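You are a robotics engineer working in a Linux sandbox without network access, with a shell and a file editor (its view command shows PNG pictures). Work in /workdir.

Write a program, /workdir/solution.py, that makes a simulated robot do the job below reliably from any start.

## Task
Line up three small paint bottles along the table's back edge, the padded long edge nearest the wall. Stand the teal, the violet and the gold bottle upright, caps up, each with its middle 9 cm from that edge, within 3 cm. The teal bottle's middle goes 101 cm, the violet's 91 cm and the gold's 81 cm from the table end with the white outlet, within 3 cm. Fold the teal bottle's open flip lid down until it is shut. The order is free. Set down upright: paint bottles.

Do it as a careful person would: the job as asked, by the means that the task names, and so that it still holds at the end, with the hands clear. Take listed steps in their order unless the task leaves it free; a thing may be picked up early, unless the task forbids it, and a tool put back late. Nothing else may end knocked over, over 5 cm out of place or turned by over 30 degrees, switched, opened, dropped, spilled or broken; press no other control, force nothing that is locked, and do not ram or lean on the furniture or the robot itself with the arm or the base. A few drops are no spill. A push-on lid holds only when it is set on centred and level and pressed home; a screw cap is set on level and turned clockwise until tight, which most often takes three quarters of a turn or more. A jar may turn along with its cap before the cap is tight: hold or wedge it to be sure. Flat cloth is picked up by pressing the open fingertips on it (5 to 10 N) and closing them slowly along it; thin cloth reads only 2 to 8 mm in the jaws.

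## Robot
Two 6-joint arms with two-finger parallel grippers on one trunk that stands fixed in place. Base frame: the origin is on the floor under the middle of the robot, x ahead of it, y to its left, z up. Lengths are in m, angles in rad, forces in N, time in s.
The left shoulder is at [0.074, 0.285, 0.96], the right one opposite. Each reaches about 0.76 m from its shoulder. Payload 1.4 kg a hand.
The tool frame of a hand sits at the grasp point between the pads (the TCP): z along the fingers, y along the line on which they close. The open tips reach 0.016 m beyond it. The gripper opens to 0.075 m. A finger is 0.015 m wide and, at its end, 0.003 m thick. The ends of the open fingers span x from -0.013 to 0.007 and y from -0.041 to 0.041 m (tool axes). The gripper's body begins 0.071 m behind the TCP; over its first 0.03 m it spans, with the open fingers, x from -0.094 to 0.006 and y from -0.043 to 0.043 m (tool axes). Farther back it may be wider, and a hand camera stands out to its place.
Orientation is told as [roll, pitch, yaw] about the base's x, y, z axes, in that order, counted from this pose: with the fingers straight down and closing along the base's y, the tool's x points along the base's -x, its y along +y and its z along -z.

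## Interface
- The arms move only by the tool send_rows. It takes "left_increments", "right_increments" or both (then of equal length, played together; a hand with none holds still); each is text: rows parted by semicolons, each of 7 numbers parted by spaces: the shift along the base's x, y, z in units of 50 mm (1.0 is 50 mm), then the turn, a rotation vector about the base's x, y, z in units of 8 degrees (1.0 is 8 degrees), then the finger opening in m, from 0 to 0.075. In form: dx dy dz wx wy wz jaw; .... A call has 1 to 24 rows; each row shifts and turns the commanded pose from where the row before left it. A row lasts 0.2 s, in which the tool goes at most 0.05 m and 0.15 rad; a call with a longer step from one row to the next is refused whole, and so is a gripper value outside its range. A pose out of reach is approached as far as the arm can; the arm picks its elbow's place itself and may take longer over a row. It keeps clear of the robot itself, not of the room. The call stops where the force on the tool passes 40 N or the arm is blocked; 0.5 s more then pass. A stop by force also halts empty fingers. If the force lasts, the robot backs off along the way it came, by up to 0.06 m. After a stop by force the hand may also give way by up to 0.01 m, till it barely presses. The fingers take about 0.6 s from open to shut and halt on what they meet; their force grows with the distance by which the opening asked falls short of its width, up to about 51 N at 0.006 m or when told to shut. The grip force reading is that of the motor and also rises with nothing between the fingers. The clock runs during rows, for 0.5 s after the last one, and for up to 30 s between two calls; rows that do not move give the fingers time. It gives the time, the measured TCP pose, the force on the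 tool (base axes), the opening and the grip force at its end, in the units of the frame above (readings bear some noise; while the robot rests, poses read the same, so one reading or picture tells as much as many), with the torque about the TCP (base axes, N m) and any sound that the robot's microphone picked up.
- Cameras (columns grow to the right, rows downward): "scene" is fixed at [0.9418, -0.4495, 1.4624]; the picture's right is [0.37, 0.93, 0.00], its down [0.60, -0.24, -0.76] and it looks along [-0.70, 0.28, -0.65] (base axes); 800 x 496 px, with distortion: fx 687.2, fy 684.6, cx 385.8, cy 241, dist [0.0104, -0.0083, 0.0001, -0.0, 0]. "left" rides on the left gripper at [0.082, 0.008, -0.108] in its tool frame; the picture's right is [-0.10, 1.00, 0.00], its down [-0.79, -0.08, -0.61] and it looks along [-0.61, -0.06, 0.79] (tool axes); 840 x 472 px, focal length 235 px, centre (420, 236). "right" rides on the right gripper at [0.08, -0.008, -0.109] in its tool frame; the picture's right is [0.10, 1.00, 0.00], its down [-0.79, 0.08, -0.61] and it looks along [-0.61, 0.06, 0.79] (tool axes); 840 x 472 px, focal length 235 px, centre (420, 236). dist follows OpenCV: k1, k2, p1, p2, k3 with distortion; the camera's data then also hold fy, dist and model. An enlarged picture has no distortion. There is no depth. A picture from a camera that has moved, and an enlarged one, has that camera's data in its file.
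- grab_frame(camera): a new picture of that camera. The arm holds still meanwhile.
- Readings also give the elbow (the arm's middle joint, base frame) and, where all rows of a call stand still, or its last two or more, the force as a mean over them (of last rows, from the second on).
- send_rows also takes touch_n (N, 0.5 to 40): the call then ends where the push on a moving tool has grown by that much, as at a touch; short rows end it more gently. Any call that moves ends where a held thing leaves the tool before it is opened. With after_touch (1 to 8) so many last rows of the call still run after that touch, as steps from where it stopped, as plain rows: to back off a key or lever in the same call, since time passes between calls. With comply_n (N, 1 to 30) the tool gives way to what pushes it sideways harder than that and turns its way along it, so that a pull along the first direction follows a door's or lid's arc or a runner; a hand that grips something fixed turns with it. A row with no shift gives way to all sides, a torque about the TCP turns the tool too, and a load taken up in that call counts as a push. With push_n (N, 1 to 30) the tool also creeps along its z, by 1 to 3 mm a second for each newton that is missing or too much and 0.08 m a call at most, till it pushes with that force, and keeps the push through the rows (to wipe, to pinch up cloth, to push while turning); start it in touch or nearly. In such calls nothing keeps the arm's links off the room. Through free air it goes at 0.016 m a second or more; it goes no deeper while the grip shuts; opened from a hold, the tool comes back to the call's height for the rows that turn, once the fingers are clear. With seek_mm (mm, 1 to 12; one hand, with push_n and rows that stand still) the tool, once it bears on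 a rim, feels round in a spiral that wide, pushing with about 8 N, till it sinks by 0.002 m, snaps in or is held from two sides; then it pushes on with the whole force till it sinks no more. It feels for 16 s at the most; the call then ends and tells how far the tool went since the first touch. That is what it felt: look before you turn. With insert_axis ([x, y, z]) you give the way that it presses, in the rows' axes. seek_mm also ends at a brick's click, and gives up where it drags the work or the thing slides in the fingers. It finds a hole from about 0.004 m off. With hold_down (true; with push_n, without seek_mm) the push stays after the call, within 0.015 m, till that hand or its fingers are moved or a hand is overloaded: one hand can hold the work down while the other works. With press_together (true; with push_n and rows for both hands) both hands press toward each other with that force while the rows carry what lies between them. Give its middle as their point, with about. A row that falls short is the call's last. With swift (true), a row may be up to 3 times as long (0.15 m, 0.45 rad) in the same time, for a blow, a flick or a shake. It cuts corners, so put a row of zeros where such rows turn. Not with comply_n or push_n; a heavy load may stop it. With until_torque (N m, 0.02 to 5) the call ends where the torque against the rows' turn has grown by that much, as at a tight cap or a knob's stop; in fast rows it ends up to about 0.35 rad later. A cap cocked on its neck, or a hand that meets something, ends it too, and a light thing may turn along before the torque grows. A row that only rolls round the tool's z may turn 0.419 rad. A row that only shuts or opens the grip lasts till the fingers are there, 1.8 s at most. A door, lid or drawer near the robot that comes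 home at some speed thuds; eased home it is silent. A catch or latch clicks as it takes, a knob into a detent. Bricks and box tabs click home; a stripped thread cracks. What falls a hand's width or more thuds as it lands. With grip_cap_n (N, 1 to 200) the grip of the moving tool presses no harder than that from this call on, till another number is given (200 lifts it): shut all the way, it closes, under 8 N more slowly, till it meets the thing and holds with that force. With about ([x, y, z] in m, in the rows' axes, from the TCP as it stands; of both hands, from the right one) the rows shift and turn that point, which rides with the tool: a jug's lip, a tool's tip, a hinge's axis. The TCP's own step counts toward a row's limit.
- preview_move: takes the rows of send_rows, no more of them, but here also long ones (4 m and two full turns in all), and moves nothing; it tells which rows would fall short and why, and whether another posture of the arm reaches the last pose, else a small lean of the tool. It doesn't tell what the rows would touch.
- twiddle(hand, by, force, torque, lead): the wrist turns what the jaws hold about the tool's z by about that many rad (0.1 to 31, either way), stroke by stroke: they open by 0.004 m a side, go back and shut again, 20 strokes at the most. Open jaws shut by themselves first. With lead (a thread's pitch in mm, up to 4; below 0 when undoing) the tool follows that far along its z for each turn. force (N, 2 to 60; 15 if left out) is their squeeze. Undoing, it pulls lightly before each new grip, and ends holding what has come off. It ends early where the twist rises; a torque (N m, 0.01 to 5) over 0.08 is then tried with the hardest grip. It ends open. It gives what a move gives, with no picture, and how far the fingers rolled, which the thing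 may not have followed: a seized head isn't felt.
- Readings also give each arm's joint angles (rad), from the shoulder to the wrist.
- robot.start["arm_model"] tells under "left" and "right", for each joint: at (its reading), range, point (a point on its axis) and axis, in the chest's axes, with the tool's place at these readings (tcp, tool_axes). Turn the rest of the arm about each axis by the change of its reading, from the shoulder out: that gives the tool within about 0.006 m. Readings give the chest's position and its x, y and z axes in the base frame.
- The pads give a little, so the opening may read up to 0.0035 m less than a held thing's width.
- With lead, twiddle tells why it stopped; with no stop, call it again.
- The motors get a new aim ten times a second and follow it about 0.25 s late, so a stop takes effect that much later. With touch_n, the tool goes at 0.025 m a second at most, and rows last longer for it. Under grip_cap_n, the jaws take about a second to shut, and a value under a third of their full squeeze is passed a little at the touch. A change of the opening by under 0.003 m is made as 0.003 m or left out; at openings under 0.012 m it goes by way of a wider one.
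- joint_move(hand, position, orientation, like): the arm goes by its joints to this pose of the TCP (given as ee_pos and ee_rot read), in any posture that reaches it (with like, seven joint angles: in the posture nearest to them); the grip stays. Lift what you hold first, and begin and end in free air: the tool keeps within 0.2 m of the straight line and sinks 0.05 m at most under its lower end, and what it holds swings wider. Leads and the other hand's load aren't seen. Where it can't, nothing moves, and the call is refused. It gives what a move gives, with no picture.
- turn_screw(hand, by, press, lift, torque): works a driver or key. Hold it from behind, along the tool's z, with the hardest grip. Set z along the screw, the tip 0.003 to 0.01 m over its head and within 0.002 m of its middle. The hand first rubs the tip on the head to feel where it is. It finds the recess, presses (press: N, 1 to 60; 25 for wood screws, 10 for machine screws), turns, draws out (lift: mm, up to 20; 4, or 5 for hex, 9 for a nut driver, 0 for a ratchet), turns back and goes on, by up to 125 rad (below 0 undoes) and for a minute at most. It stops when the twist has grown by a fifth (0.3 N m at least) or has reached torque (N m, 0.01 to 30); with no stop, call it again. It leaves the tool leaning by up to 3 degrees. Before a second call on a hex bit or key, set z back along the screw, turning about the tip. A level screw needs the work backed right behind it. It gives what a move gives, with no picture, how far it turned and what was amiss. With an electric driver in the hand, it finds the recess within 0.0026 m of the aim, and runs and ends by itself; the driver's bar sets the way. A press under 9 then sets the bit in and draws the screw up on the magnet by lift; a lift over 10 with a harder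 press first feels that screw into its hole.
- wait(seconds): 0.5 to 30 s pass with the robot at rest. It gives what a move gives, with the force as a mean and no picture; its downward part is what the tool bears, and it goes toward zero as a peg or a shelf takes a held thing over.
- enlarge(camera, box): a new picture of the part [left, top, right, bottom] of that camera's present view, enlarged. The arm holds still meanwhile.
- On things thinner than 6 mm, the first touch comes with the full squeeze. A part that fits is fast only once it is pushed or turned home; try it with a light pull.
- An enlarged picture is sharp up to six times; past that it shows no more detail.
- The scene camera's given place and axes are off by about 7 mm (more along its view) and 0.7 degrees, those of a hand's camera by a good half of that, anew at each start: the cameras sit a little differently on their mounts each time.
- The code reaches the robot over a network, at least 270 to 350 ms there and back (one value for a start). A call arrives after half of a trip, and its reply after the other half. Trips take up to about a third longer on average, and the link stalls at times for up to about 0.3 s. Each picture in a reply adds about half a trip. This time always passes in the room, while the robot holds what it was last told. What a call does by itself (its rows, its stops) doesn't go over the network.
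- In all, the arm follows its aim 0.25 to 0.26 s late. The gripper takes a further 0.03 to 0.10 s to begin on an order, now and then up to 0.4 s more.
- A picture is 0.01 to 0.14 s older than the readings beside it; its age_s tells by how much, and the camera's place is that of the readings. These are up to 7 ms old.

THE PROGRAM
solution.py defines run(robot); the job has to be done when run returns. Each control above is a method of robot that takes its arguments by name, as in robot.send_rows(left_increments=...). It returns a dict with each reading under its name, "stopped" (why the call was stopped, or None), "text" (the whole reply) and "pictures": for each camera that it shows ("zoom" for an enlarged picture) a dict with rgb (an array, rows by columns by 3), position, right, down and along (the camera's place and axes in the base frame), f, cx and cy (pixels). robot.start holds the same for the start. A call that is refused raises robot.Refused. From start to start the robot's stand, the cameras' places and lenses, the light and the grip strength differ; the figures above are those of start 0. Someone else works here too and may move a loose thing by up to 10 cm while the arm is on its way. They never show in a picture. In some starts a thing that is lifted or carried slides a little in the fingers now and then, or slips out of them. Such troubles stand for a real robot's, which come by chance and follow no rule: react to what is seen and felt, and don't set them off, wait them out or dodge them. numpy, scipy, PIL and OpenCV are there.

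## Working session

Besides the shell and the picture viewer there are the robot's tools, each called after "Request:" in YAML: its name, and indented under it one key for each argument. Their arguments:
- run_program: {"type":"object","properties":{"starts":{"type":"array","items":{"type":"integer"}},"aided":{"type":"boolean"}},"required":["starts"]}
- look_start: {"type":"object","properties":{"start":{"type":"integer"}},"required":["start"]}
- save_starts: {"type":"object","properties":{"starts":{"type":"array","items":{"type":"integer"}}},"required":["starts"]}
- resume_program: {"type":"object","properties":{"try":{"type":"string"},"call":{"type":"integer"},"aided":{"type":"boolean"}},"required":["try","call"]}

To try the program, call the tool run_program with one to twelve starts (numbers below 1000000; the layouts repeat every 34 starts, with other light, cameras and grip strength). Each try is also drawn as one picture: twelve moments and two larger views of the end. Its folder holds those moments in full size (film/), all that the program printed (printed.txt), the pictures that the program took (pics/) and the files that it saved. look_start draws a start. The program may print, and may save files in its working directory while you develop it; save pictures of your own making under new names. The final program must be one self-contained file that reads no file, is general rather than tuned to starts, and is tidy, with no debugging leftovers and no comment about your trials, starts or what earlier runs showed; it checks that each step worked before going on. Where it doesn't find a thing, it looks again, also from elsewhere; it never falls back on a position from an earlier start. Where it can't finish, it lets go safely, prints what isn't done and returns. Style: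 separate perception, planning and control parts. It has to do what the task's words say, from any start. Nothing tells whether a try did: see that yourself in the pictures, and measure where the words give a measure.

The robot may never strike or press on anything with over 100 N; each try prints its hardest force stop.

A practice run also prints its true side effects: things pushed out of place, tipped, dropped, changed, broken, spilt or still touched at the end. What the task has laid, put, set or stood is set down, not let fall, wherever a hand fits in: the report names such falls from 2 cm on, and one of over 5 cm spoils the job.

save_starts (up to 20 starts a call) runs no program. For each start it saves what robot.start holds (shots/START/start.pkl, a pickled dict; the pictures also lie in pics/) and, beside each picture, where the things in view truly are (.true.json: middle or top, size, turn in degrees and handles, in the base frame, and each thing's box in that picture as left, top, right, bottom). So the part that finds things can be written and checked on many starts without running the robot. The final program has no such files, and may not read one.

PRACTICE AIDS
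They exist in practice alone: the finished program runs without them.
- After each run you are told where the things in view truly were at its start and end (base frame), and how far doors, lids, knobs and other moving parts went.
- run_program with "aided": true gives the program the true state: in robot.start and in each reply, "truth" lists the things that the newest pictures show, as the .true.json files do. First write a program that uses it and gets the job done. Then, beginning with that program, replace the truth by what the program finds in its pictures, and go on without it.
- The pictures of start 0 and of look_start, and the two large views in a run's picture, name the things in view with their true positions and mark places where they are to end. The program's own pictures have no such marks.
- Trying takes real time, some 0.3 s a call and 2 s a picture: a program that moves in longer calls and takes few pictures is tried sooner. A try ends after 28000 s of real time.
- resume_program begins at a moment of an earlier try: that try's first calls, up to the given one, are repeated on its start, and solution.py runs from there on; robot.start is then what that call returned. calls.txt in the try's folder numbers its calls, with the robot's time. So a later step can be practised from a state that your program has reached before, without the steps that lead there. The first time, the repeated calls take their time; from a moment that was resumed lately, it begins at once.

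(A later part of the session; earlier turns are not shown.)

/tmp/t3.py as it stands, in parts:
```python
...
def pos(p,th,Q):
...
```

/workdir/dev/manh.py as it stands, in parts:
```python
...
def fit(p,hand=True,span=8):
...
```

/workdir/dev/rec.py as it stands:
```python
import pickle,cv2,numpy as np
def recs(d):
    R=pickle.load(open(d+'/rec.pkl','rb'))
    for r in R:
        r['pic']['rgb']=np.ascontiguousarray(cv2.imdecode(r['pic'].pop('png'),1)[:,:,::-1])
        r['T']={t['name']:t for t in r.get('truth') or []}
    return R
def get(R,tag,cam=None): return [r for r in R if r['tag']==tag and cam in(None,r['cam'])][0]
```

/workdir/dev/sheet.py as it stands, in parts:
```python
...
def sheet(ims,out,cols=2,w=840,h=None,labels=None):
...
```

View /workdir/my/a.png

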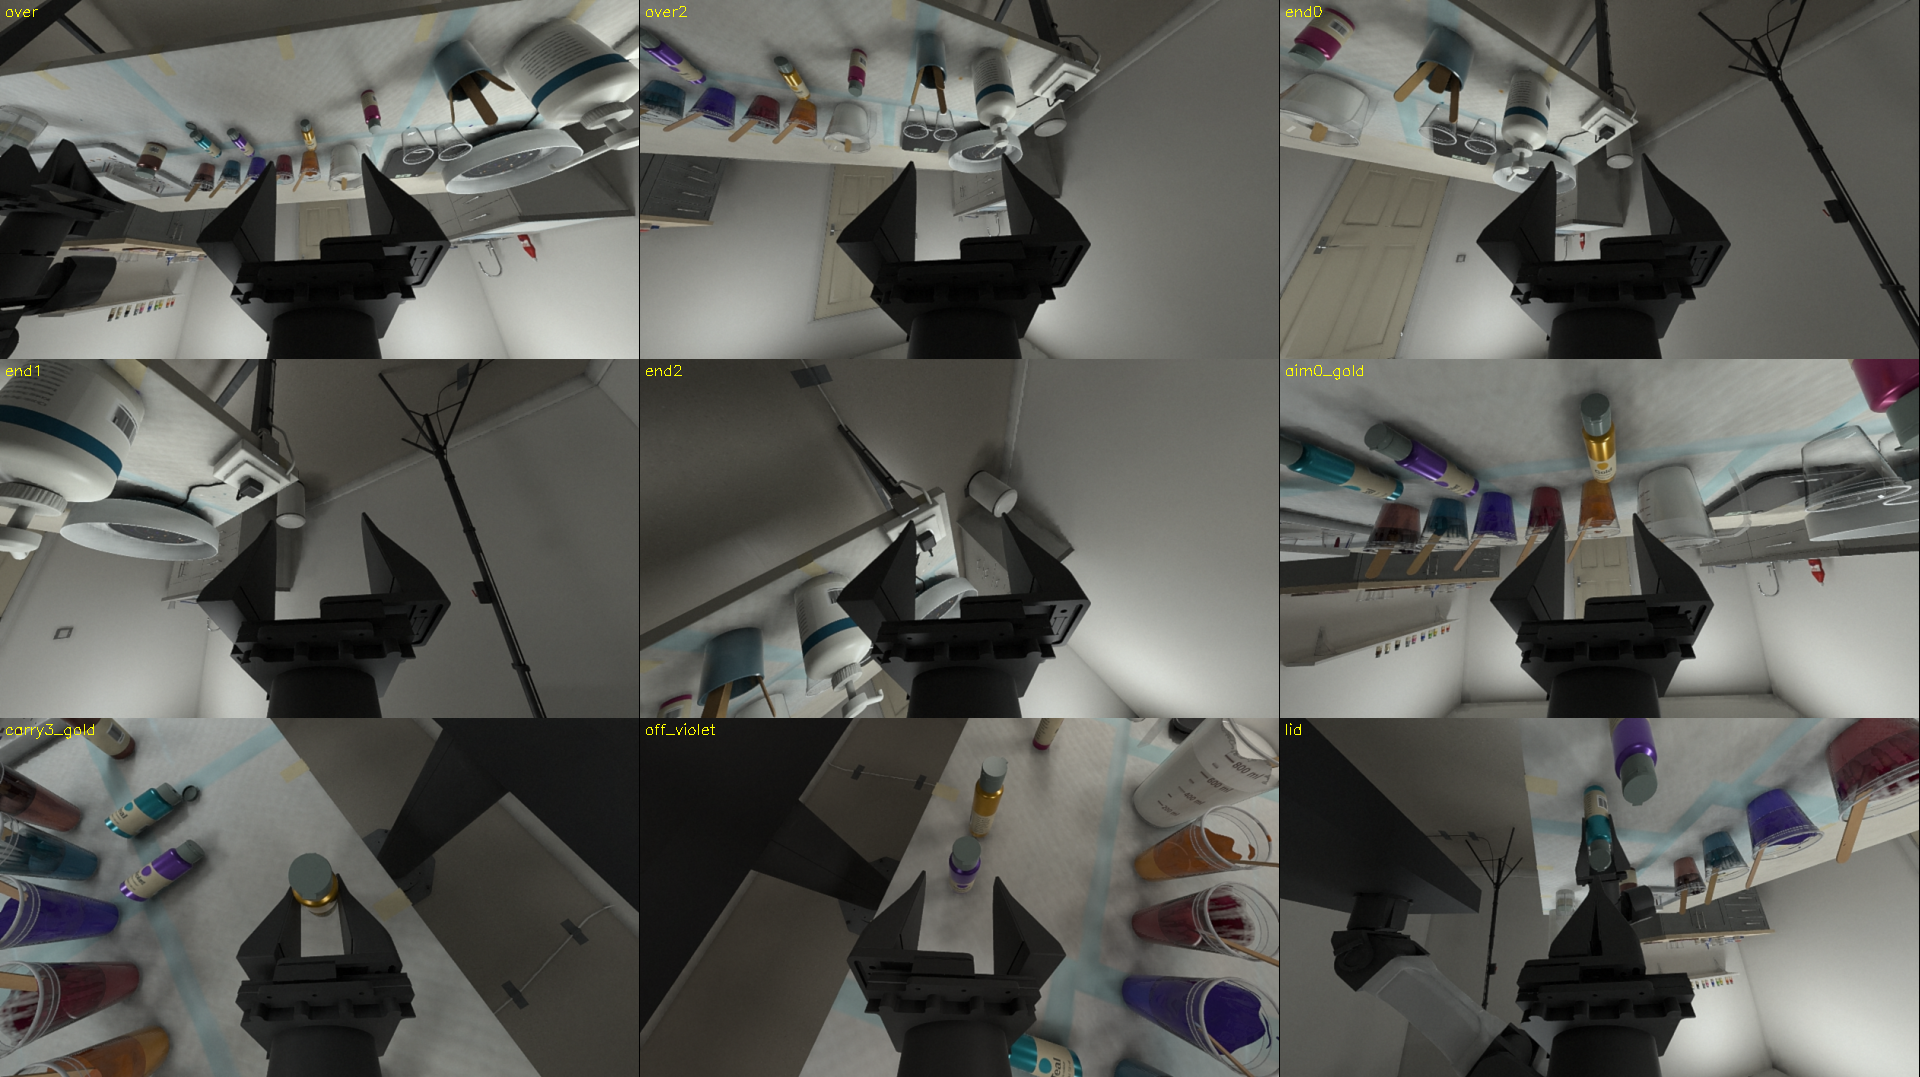

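```bash
cd /workdir; cat > /tmp/t5.py <<'E'
import sys; sys.path.insert(0,'dev'); sys.path.insert(0,'/tmp')
from rec import *; from manh import *; from sheet import sheet
import t3
from kin import Arm,rpy
np.set_printoptions(precision=1,suppress=True,linewidth=200)
ims=[];D={}
for s in (0,2,4,5,6,7):
    R=recs(f'runs/008_start{s}'); D[s]=[]
    for r in R:
        if r['cam']=='scene': continue
        Q,sd,_=fit(r['pic']); dp,res,n=t3.pos(r['pic'],r['truth'],Q)
        D[s].append(dict(tag=r['tag'],cam=r['cam'],Q=Q,sd=sd,dp=dp,res=res,n=n,st=r['st'],pic={k:v for k,v in r['pic'].items() if k!='rgb'}))
        if s==6 and not r['tag'].startswith(('grip','at')): print(r['cam'][0],r['tag'].ljust(14),np.degrees(Rot.from_matrix(Q).as_rotvec()),sd.max().round(1),dp.round(0),np.round(res,1),n)
    if s in(0,5,7):
        for t,b in(('end0',(340,60,540,240)),('end2',(260,120,460,300))):
            ims.append(get(R,t)['pic']['rgb'][b[1]:b[3],b[0]:b[2],::-1])
pickle.dump(D,open('/tmp/D.pkl','wb'))
sheet(ims[::2]+ims[1::2],'my/a.png',3,500,450)
E
python3 /tmp/t5.py
```

```text
l over           [-3.9 -4.9  1. ] 0.4 [nan nan nan] nan 0
l over2          [ 2.9 -5.1  0.3] 0.3 [nan nan nan] nan 0
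l end0           [ 4.2 -2.4  0.6] 0.2 [nan nan nan] nan 0
l end1           [ 4.  -2.4  0.6] 0.3 [nan nan nan] nan 0
l end2           [ 4.1 -2.7  1.1] 0.4 [nan nan nan] nan 0
r over           [-1.1  1.8  2.2] 0.2 [nan nan nan] nan 0
l far_gold       [-4.3 -4.3  0.5] 0.4 [nan nan nan] nan 0
l aim0_gold      [-4.2 -4.9 -1.8] 0.3 [nan nan nan] nan 0
l aim1_gold      [-4.3 -4.7 -1.5] 0.4 [nan nan nan] nan 0
l carry0_gold    [-3.8 -4.7  0.3] 0.7 [nan nan nan] nan 0
l carry3_gold    [-1.9 -4.9  0.9] 0.3 [nan nan nan] nan 0
l down_gold      [-1.9 -5.3  1. ] 0.4 [nan nan nan] nan 0
l off_gold       [-1.5 -5.3  0.9] 0.3 [nan nan nan] nan 0
r far_violet     [-3.2  1.2  1.8] 0.4 [nan nan nan] nan 0
r aim0_violet    [-3.6  1.3 -0.3] 0.4 [nan nan nan] nan 0
r aim1_violet    [-3.8  1.3  0.1] 0.5 [nan nan nan] nan 0
r carry0_violet  [-3.5  1.5  0.8] 0.7 [nan nan nan] nan 0
r carry3_violet  [-0.8 -0.2  1.3] 0.5 [nan nan nan] nan 0
r down_violet    [-0.9 -0.5  1.4] 0.4 [nan nan nan] nan 0
r off_violet     [-0.9 -0.9  1.9] 0.5 [nan nan nan] nan 0
r far_teal       [-2.6  1.4  2.2] 0.3 [nan nan nan] nan 0
r aim0_teal      [-2.9  1.6  1.6] 0.5 [nan nan nan] nan 0
r aim1_teal      [-3.   1.7  1.8] 0.6 [nan nan nan] nan 0
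r carry0_teal    [-2.8  1.7 -0.1] 0.9 [nan nan nan] nan 0
r carry3_teal    [-0.4 -1.   2.2] 0.4 [nan nan nan] nan 0
r down_teal      [-0.1 -0.1  1.9] 0.5 [nan nan nan] nan 0
l lid            [-4.1 -2.9  1.1] 0.3 [nan nan nan] nan 0
r lid            [-0.2 -0.5  2. ] 0.5 [nan nan nan] nan 0
r off_teal       [-0.4 -1.1  2.5] 0.5 [nan nan nan] nan 0
r final          [-2.4  1.4  2. ] 0.2 [nan nan nan] nan 0
l final          [-4.  -4.3  0.8] 0.2 [nan nan nan] nan 0
```

View /workdir/my/a.png

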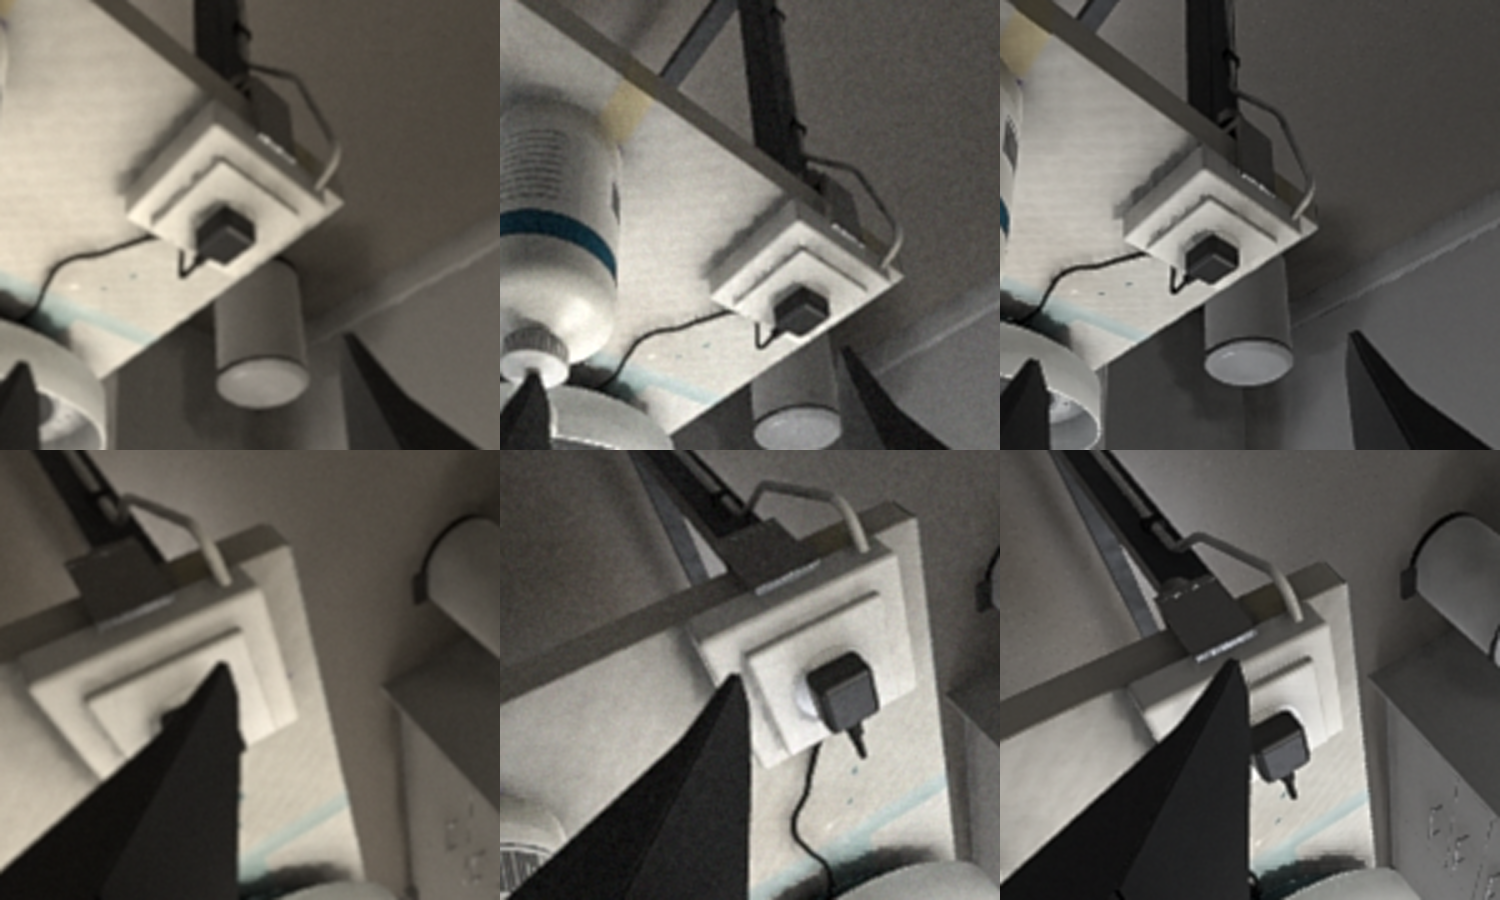

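```bash
cd /workdir; ls; ls dev runs
```

```text
dev
my
pics
runs
shots
solution.py
start0
dev:
e1.py
e2.py
e3.py
e4.py
e5.py
kin.py
lib0.py
manh.py
rec.py
sheet.py

runs:
002_start1
004_start1
005_start1
006_start1
007_start1
008_start0
008_start2
008_start4
008_start5
008_start6
008_start7
```

```bash
cd /workdir; cat dev/kin.py dev/lib0.py dev/e5.py dev/manh.py dev/rec.py dev/sheet.py
```

```text
import numpy as np, pickle
from scipy.spatial.transform import Rotation as Rot
R0=np.diag([-1.,1,-1])
def rv(v): return Rot.from_rotvec(v).as_matrix()
def rpy(r): return Rot.from_euler('xyz',r).as_matrix()@R0
class Arm:
    def __init__(s,st,h):
        m=st['arm_model'][h]; c=np.array(st['chest position'])
        s.idx=[0,1,3,4,5,6]
        s.at=np.array(m['at'])[s.idx]; s.rng=np.array(m['range'])[s.idx]
        s.pt=np.array(m['point'])[s.idx]+c; s.ax=np.array(m['axis'])[s.idx]; s.ax/=np.linalg.norm(s.ax,axis=1)[:,None]
        s.tcp=np.array(m['tcp'])+c; s.R=np.array(m['tool_axes']).T
        u,_,v=np.linalg.svd(s.R); s.R=u@v
    def fk(s,q):
        R=np.eye(3);t=np.zeros(3);P=[];A=[]
        for i in range(6):
            P.append(R@s.pt[i]+t);A.append(R@s.ax[i])
            a=s.ax[i];th=q[i]-s.at[i];K=np.array([[0,-a[2],a[1]],[a[2],0,-a[0]],[-a[1],a[0],0]])
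            Ri=np.eye(3)+np.sin(th)*K+(1-np.cos(th))*K@K
            t=t+R@(s.pt[i]-Ri@s.pt[i]);R=R@Ri
        return R@s.tcp+t,R@s.R,np.array(P),np.array(A)
    def ik(s,p,R,q0=None,it=60):
        q=(s.at if q0 is None else q0).copy()
        for _ in range(it):
            pp,RR,P,A=s.fk(q)
            e=np.r_[p-pp,0.2*Rot.from_matrix(R@RR.T).as_rotvec()]
            if np.linalg.norm(e)<1e-5: break
            J=np.vstack([np.cross(A,pp-P).T,0.2*A.T])
            d=np.linalg.solve(J.T@J+1e-5*np.eye(6),J.T@e)
            q=q+d*min(1,0.4/np.abs(d).max())
        return q,np.linalg.norm(e)
    def margin(s,q): return np.minimum(q-s.rng[:,0],s.rng[:,1]-q)
import numpy as np, pickle, time
from scipy.spatial.transform import Rotation as Rot
np.set_printoptions(precision=4,suppress=True,linewidth=200)
R0=np.diag([-1.,1,-1])
def rv(v): return Rot.from_rotvec(v).as_matrix()
def rpy(r): return Rot.from_euler('xyz',r).as_matrix()@R0
def lg(R): return Rot.from_matrix(R).as_rotvec()
def ori(yaw,pitch): return rv([0,0,np.radians(yaw)])@rv([0,np.radians(pitch),0])@R0
class B:
    def __init__(s,robot):
        s.r=robot; s.st=robot.start; s.truth={}; s.upd(robot.start); s.jaw={h:robot.start[h+'_grip_width'] for h in('left','right')}; s.n=0; s.log=[]
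    def upd(s,r):
        s.st={**s.st,**r}
        tr=r.get('truth') or []
        if isinstance(tr,dict): tr=tr.get('things',[])
        for t in tr: s.truth[t['name']]=t
        return r
    def pose(s,h): return np.array(s.st[h+'_ee_pos']),rpy(s.st[h+'_ee_rot'])
    def move(s,h,p,R=None,jaw=None,step=0.02,rot=0.1,hold=1,**kw):
        p0,Rc=s.pose(h); R=Rc if R is None else R
        if jaw is not None: s.jaw[h]=min(jaw,0.075)
        d=np.array(p)-p0; w=lg(R@Rc.T)
        n=int(max(1,np.ceil(np.linalg.norm(d)/step),np.ceil(np.linalg.norm(w)/rot)))
        rows=[np.r_[d/n/0.05,np.degrees(w)/n/8,min(s.jaw[h],0.075)]]*n+[np.r_[np.zeros(6),min(s.jaw[h],0.075)]]*hold
        for i in range(0,len(rows),24):
            r=s.upd(s.r.send_rows(**{h+'_increments':';'.join(' '.join('%.5f'%x for x in row) for row in rows[i:i+24])},**kw))
            if r['stopped']: break
        p1,R1=s.pose(h)
        print('t=%.1f'%r['clock'],h,'to',np.array(p),'err mm',((p1-p)*1e3).round(1),'deg',np.degrees(lg(R1@R.T)).round(1),'F',r[h+'_force'],'w',r[h+'_grip_width'],r[h+'_grasp_force'],'stop',r['stopped'],list(r['pictures']))
        return r
    def goto(s,h,p,R=None,**kw):
        s.move(h,p,R,**kw); return s.move(h,p,R,**kw)
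    def pic(s,c,tag='',box=None):
        r=s.upd(s.r.enlarge(camera=c,box=box) if box else s.r.grab_frame(camera=c))
        s.log.append((tag,c,r)); pickle.dump(r,open('p%02d_%s_%s.pkl'%(s.n,c,tag),'wb')); s.n+=1
        return r
    def show(s,*names):
        for n in names: print('   ',n,{k:v for k,v in s.truth.get(n,{}).items() if k in('centre','tilt','yaw','now','pivot','axis')})
import sys
def run(robot):
    out=open('log.txt','w',buffering=1)
    so=sys.stdout; sys.stdout=out
    try: run2(robot)
    finally: sys.stdout=so
Z=np.array([0,0,1.])
def axis(b,n):
    c=np.array(b.truth[n+' paint bottle']['centre']); l=b.truth[n+' bottle lid']; a=np.array(l['axis'])
    t=b.truth[n+' paint bottle']; y=np.radians(t['yaw']-90)
    if n+' bottle cap' in b.truth and np.linalg.norm(np.array(b.truth[n+' bottle cap']['centre'])-c)<0.047: d=np.array(b.truth[n+' bottle cap']['centre'])-c
    else: d=np.array(l['centre'])-c
    return c,d/np.linalg.norm(d)
def run2(robot):
    b=B(robot); REC=[]
    def pic(c,tag,box=None):
        st={k:v for k,v in b.st.items() if k not in('pictures','text','truth')}
        r=b.upd(robot.enlarge(camera=c,box=box) if box else robot.grab_frame(camera=c))
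        p=dict(list(r['pictures'].values())[0]); p['png']=cv2.imencode('.png',p.pop('rgb')[:,:,::-1])[1]
        REC.append(dict(tag=tag,cam=c,pic=p,st=st,truth=r['truth'])); pickle.dump(REC,open('rec.pkl','wb'))
    top=b.truth['padded table back']['top']; ex=top[0]-0.075; ey=top[1]+0.91
    b.move('left',[0.28,0.2,1.05],ori(0,-25),step=0.04); pic('left','over')
    b.move('left',[0.22,0.42,1.12],ori(25,-35),step=0.04); pic('left','over2')
    b.move('left',[0.15,0.6,1.08],ori(45,-30),step=0.04); pic('left','end0')
    b.move('left',[0.15,0.75,1.0],ori(60,-32),step=0.04); pic('left','end1')
    b.move('left',[0.17,0.80,0.97],rv([0.6,0,0])@ori(0,-15),step=0.04); pic('left','end2')
    b.move('left',[0.15,0.6,1.08],ori(45,-30),step=0.04)
    b.move('left',[0.22,0.42,1.12],ori(25,-35),step=0.04)
    b.move('left',[0.3,0.2,1.03],ori(0,-25),step=0.04)
    b.move('right',[0.3,-0.35,1.08],ori(0,-25),step=0.04); pic('right','over'); pic('scene','over')
    for n,h,dy,psi in(('gold','left',0.81,62),('violet','right',0.91,-72),('teal','right',1.01,-70)):
        c,d=axis(b,n); print(n,c,d)
        b.move(h,c+[-0.12,0,0.2],ori(0,-30),jaw=0.06,step=0.04); pic(h,'far_'+n)
        for k,(back,up) in enumerate(((0.04,0.10),(0.02,0.05),(0.02,0.05))):
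            c0=c; c,d=axis(b,n); print(n,c,d,'MOVED' if np.linalg.norm(c-c0)>0.004 else '')
            if k==2 and np.linalg.norm(c-c0)<0.004: break
            yaw=np.degrees(np.arctan2(-d[1],-d[0])); R=ori(yaw,-40); g=c+0.008*d
            b.move(h,g+back*d+up*Z,R); pic(h,'aim%d_'%k+n)
        b.move(h,g-0.004*Z,R,step=0.008,touch_n=8); pic(h,'at_'+n); print(axis(b,n))
        b.move(h,b.pose(h)[0],None,jaw=0.0,hold=3); pic(h,'grip_'+n); b.show(n+' paint bottle')
        G=np.array([ex+0.09,ey-dy,0.762+0.056]); ok=True
        for j,(p,Rr) in enumerate(((g+0.03*Z+0.02*d,R),((g+G)/2*[1,1,0]+0.83*Z,ori(psi*0.55,-22)),(G+0.025*Z,ori(psi*0.95,10)),(G+0.025*Z,ori(psi,50)))):
            r=b.move(h,p,Rr)
            if j in(0,3) or r['stopped']: pic(h,'carry%d_'%j+n); b.show(n+' paint bottle')
            if r['stopped'] or r[h+'_grip_width']<0.02:
                print('LOST',r['text'].split('chest axes')[1]); ok=False; break
        if ok:
            r=b.move(h,G-0.02*Z,None,step=0.005,touch_n=6); pic(h,'down_'+n); b.show(n+' paint bottle')
            if n=='teal':
                u=np.array([np.cos(np.radians(psi)),np.sin(np.radians(psi)),0]); Rl=ori(psi,-35)
                b.move('left',[0.3,0.1,1.0],ori(-30,-25),jaw=0.0)
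                b.move('left',G-0.07*u+0.11*Z,Rl); pic('left','lid'); pic('right','lid')
                b.move('left',[0.3,0.15,1.03],ori(-20,-25))
        b.move(h,b.pose(h)[0],None,jaw=0.06,hold=3)
        p,Rr=b.pose(h); b.move(h,p-0.05*Rr[:,2]+0.03*Z,Rr); pic(h,'off_'+n); b.show(n+' paint bottle')
        s=1 if h=='left' else -1
        b.move(h,b.pose(h)[0]+0.08*Z,ori(psi,10),step=0.04); b.move(h,[0.32,0.22*s,1.02],ori(0,-25),step=0.04); pic('scene','after_'+n)
    pic('right','final'); pic('left','final')
import cv2,numpy as np
from scipy.spatial.transform import Rotation as Rot
def rv(v): return Rot.from_rotvec(v).as_matrix()
def camR(p):
    R=np.array([p['right'],p['down'],p['along']]).T; u,_,v=np.linalg.svd(R); return u@v
def segs(p,hand):
    g=cv2.cvtColor(p['rgb'],cv2.COLOR_RGB2GRAY); g=(255*(g/255.)**0.6).astype(np.uint8)
    S=cv2.createLineSegmentDetector(cv2.LSD_REFINE_STD,0.8,0.6,1.5).detect(g)[0].reshape(-1,2,2).astype(float)+0.5
    L=np.linalg.norm(S[:,0]-S[:,1],axis=1); m=S.mean(1); k=L>18
    if hand:
        poly=np.array([[345,185],[505,185],[650,320],[590,472],[250,472],[225,320]],np.float32)
        k&=np.array([cv2.pointPolygonTest(poly,(float(a),float(b)),False)<0 for a,b in m])
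    return S[k],L[k]
def fit(p,hand=True,span=8):
    S,L=segs(p,hand); R=camR(p)
    r=np.concatenate([(S-[p['cx'],p['cy']])/[p['f'],p.get('fy',p['f'])],np.ones((len(S),2,1))],2)
    r/=np.linalg.norm(r,axis=2,keepdims=True); r=r@R.T
    n=np.cross(r[:,0],r[:,1]); n/=np.linalg.norm(n,axis=1)[:,None]
    sig=np.radians(0.15)+0.5/L
    g=np.radians(np.arange(-span,span+.1,1.0)); W=np.stack(np.meshgrid(g,g,g),-1).reshape(-1,3)
    e=np.abs(n[None]+np.cross(W[:,None],n[None])).min(2)
    sc=(np.exp(-0.5*e**2/(sig**2+np.radians(0.4)**2))*L).sum(1)*np.exp(-0.5*(W**2).sum(1)/np.radians(15)**2)
    Q=rv(W[sc.argmax()])
    for it in range(12):
        m=n@Q.T; k=np.abs(m).argmin(1); E=np.eye(3)[k]; e=(m*E).sum(1)
        s=sig*(2 if it<4 else 1); w=1/sig**2/(1+(e/s)**2)**2
        J=np.cross(m,E); H=(J*w[:,None]).T@J+np.eye(3)/np.radians(4)**2
        Q=rv(-np.linalg.solve(H,(J*w[:,None]).T@e+Rot.from_matrix(Q).as_rotvec()/np.radians(4)**2))@Q
    return Q,np.degrees(np.sqrt(np.diag(np.linalg.inv(H)))),(S,k,np.abs(e)<2*sig)
import pickle,cv2,numpy as np
def recs(d):
    R=pickle.load(open(d+'/rec.pkl','rb'))
    for r in R:
        r['pic']['rgb']=np.ascontiguousarray(cv2.imdecode(r['pic'].pop('png'),1)[:,:,::-1])
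        r['T']={t['name']:t for t in r.get('truth') or []}
    return R
def get(R,tag,cam=None): return [r for r in R if r['tag']==tag and cam in(None,r['cam'])][0]
import sys,pickle,cv2,numpy as np,glob
def load(f):
    if f.endswith('.png'): return cv2.imread(f)
    r=pickle.load(open(f,'rb')); p=list(r['pictures'].values())[0]; return np.ascontiguousarray(p['rgb'][:,:,::-1])
def sheet(ims,out,cols=2,w=840,h=None,labels=None):
    h=h or int(w*472/840); T=[]
    for i,im in enumerate(ims):
        k=min(w/im.shape[1],h/im.shape[0]); m=cv2.resize(im,None,fx=k,fy=k,interpolation=cv2.INTER_AREA if k<1 else cv2.INTER_CUBIC)
        t=np.zeros((h,w,3),np.uint8); t[:m.shape[0],:m.shape[1]]=m[:h,:w]
        if labels: cv2.putText(t,labels[i],(4,16),0,0.5,(0,255,255),1)
        T.append(t)
    while len(T)%cols: T.append(np.zeros((h,w,3),np.uint8))
    cv2.imwrite(out,np.vstack([np.hstack(T[i:i+cols]) for i in range(0,len(T),cols)]))
if __name__=='__main__':
    out,cols,w=sys.argv[1],int(sys.argv[2]),int(sys.argv[3]); fs=sys.argv[4:]
    sheet([load(f) for f in fs],out,cols,w,labels=[f.split('/')[-1] for f in fs])
```

View /workdir/start0/pics/000_scene.png

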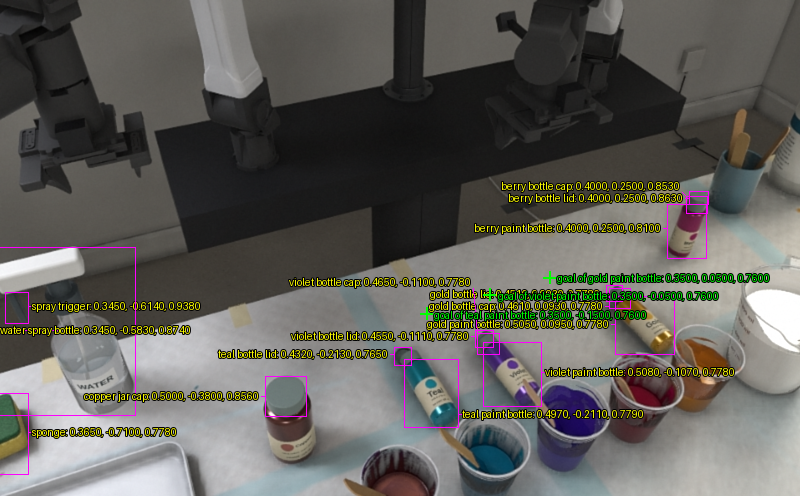

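```bash
cd /workdir; cat > /tmp/s1.py <<'E'
import sys; sys.path.insert(0,'dev')
from rec import *; from sheet import sheet
R=recs('runs/008_start2')
tags=[('over','left'),('over','right'),('far_gold',None),('aim0_gold',None),('aim1_gold',None),('grip_gold',None),('carry3_gold',None),('off_gold',None),('aim0_teal',None),('down_teal',None),('lid','left'),('lid','right')]
sheet([get(R,*t)['pic']['rgb'][:,:,::-1] for t in tags],'my/r1.png',3,640,labels=[t[0] for t in tags])
print([ (r['tag'],r['cam']) for r in R])
for t in R[0]['truth']: print(t)
E
python /tmp/s1.py | cut -c1-420
```

```text
[('over', 'left'), ('over2', 'left'), ('end0', 'left'), ('end1', 'left'), ('end2', 'left'), ('over', 'right'), ('over', 'scene'), ('far_gold', 'left'), ('aim0_gold', 'left'), ('aim1_gold', 'left'), ('at_gold', 'left'), ('grip_gold', 'left'), ('carry0_gold', 'left'), ('carry3_gold', 'left'), ('down_gold', 'left'), ('off_gold', 'left'), ('after_gold', 'scene'), ('far_violet', 'right'), ('aim0_violet', 'right'), ('aim1_
{'name': 'teal paint bottle', 'centre': [0.497, -0.161, 0.779], 'size': [0.033, 0.033, 0.096], 'yaw': 92.0, 'tilt': 89, 'foot_top_z': [0.762, 0.796]}
{'name': 'padded table back', 'top': [0.335, 0.0, 0.762], 'size': [0.72, 0.12], 'yaw': 90.0}
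{'name': 'teal bottle lid', 'centre': [0.432, -0.163, 0.765], 'handles': [[0.417, -0.163, 0.764]], 'moves': 'turns', 'axis': [0.04, -1.0, 0.0], 'pivot': [0.445, -0.162, 0.766], 'now': 87.5, 'shut_open': [0.0, 150.0]}
{'name': 'violet paint bottle', 'centre': [0.508, -0.057, 0.778], 'size': [0.033, 0.033, 0.096], 'yaw': 94.0, 'tilt': 90, 'foot_top_z': [0.761, 0.795]}
{'name': 'gold paint bottle', 'centre': [0.505, 0.145, 0.778], 'size': [0.033, 0.033, 0.096], 'yaw': 92.0, 'tilt': 90, 'foot_top_z': [0.761, 0.795]}
{'name': 'teal bottle cap', 'centre': [0.453, -0.162, 0.78], 'size': [0.026, 0.026, 0.015], 'yaw': 92.0, 'tilt': 89, 'foot_top_z': [0.767, 0.792]}
{'name': 'copper jar cap', 'centre': [0.5, -0.33, 0.856], 'size': [0.042, 0.042, 0.015], 'yaw': 90.0, 'tilt': 0, 'foot_top_z': [0.848, 0.863]}
{'name': 'berry bottle lid', 'centre': [0.4, 0.3, 0.863], 'handles': [[0.414, 0.3, 0.865]], 'moves': 'turns', 'axis': [0.0, -1.0, 0.0], 'pivot': [0.387, 0.3, 0.861], 'now': -0.0, 'shut_open': [0.0, 150.0]}
{'name': 'berry bottle cap', 'centre': [0.4, 0.3, 0.853], 'size': [0.026, 0.026, 0.015], 'yaw': 90.0, 'tilt': 0, 'foot_top_z': [0.846, 0.861]}
{'name': 'copper paint jar', 'centre': [0.5, -0.33, 0.811], 'size': [0.051, 0.05, 0.098], 'yaw': 90.0, 'tilt': 0, 'foot_top_z': [0.762, 0.86]}
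{'name': 'violet bottle lid', 'centre': [0.455, -0.061, 0.778], 'handles': [[0.454, -0.061, 0.792]], 'moves': 'turns', 'axis': [0.08, -1.0, 0.0], 'pivot': [0.457, -0.061, 0.764], 'now': 0.0, 'shut_open': [0.0, 150.0]}
{'name': 'violet bottle cap', 'centre': [0.465, -0.06, 0.778], 'size': [0.026, 0.026, 0.015], 'yaw': 94.0, 'tilt': 90, 'foot_top_z': [0.765, 0.791]}
{'name': 'berry paint bottle', 'centre': [0.4, 0.3, 0.81], 'size': [0.033, 0.033, 0.096], 'yaw': 90.0, 'tilt': 0, 'foot_top_z': [0.762, 0.857]}
{'name': 'clean stir stick', 'centre': [0.343, 0.427, 0.839], 'size': [0.018, 0.002, 0.15], 'yaw': 21.0, 'tilt': 13, 'foot_top_z': [0.766, 0.913]}
{'name': 'teal stir stick', 'centre': [0.627, -0.174, 0.831], 'size': [0.018, 0.002, 0.15], 'yaw': -4.0, 'tilt': 30, 'foot_top_z': [0.766, 0.896]}
{'name': 'gold bottle lid', 'centre': [0.451, 0.143, 0.778], 'handles': [[0.45, 0.143, 0.792]], 'moves': 'turns', 'axis': [0.04, -1.0, 0.0], 'pivot': [0.453, 0.143, 0.764], 'now': 0.0, 'shut_open': [0.0, 150.0]}
```

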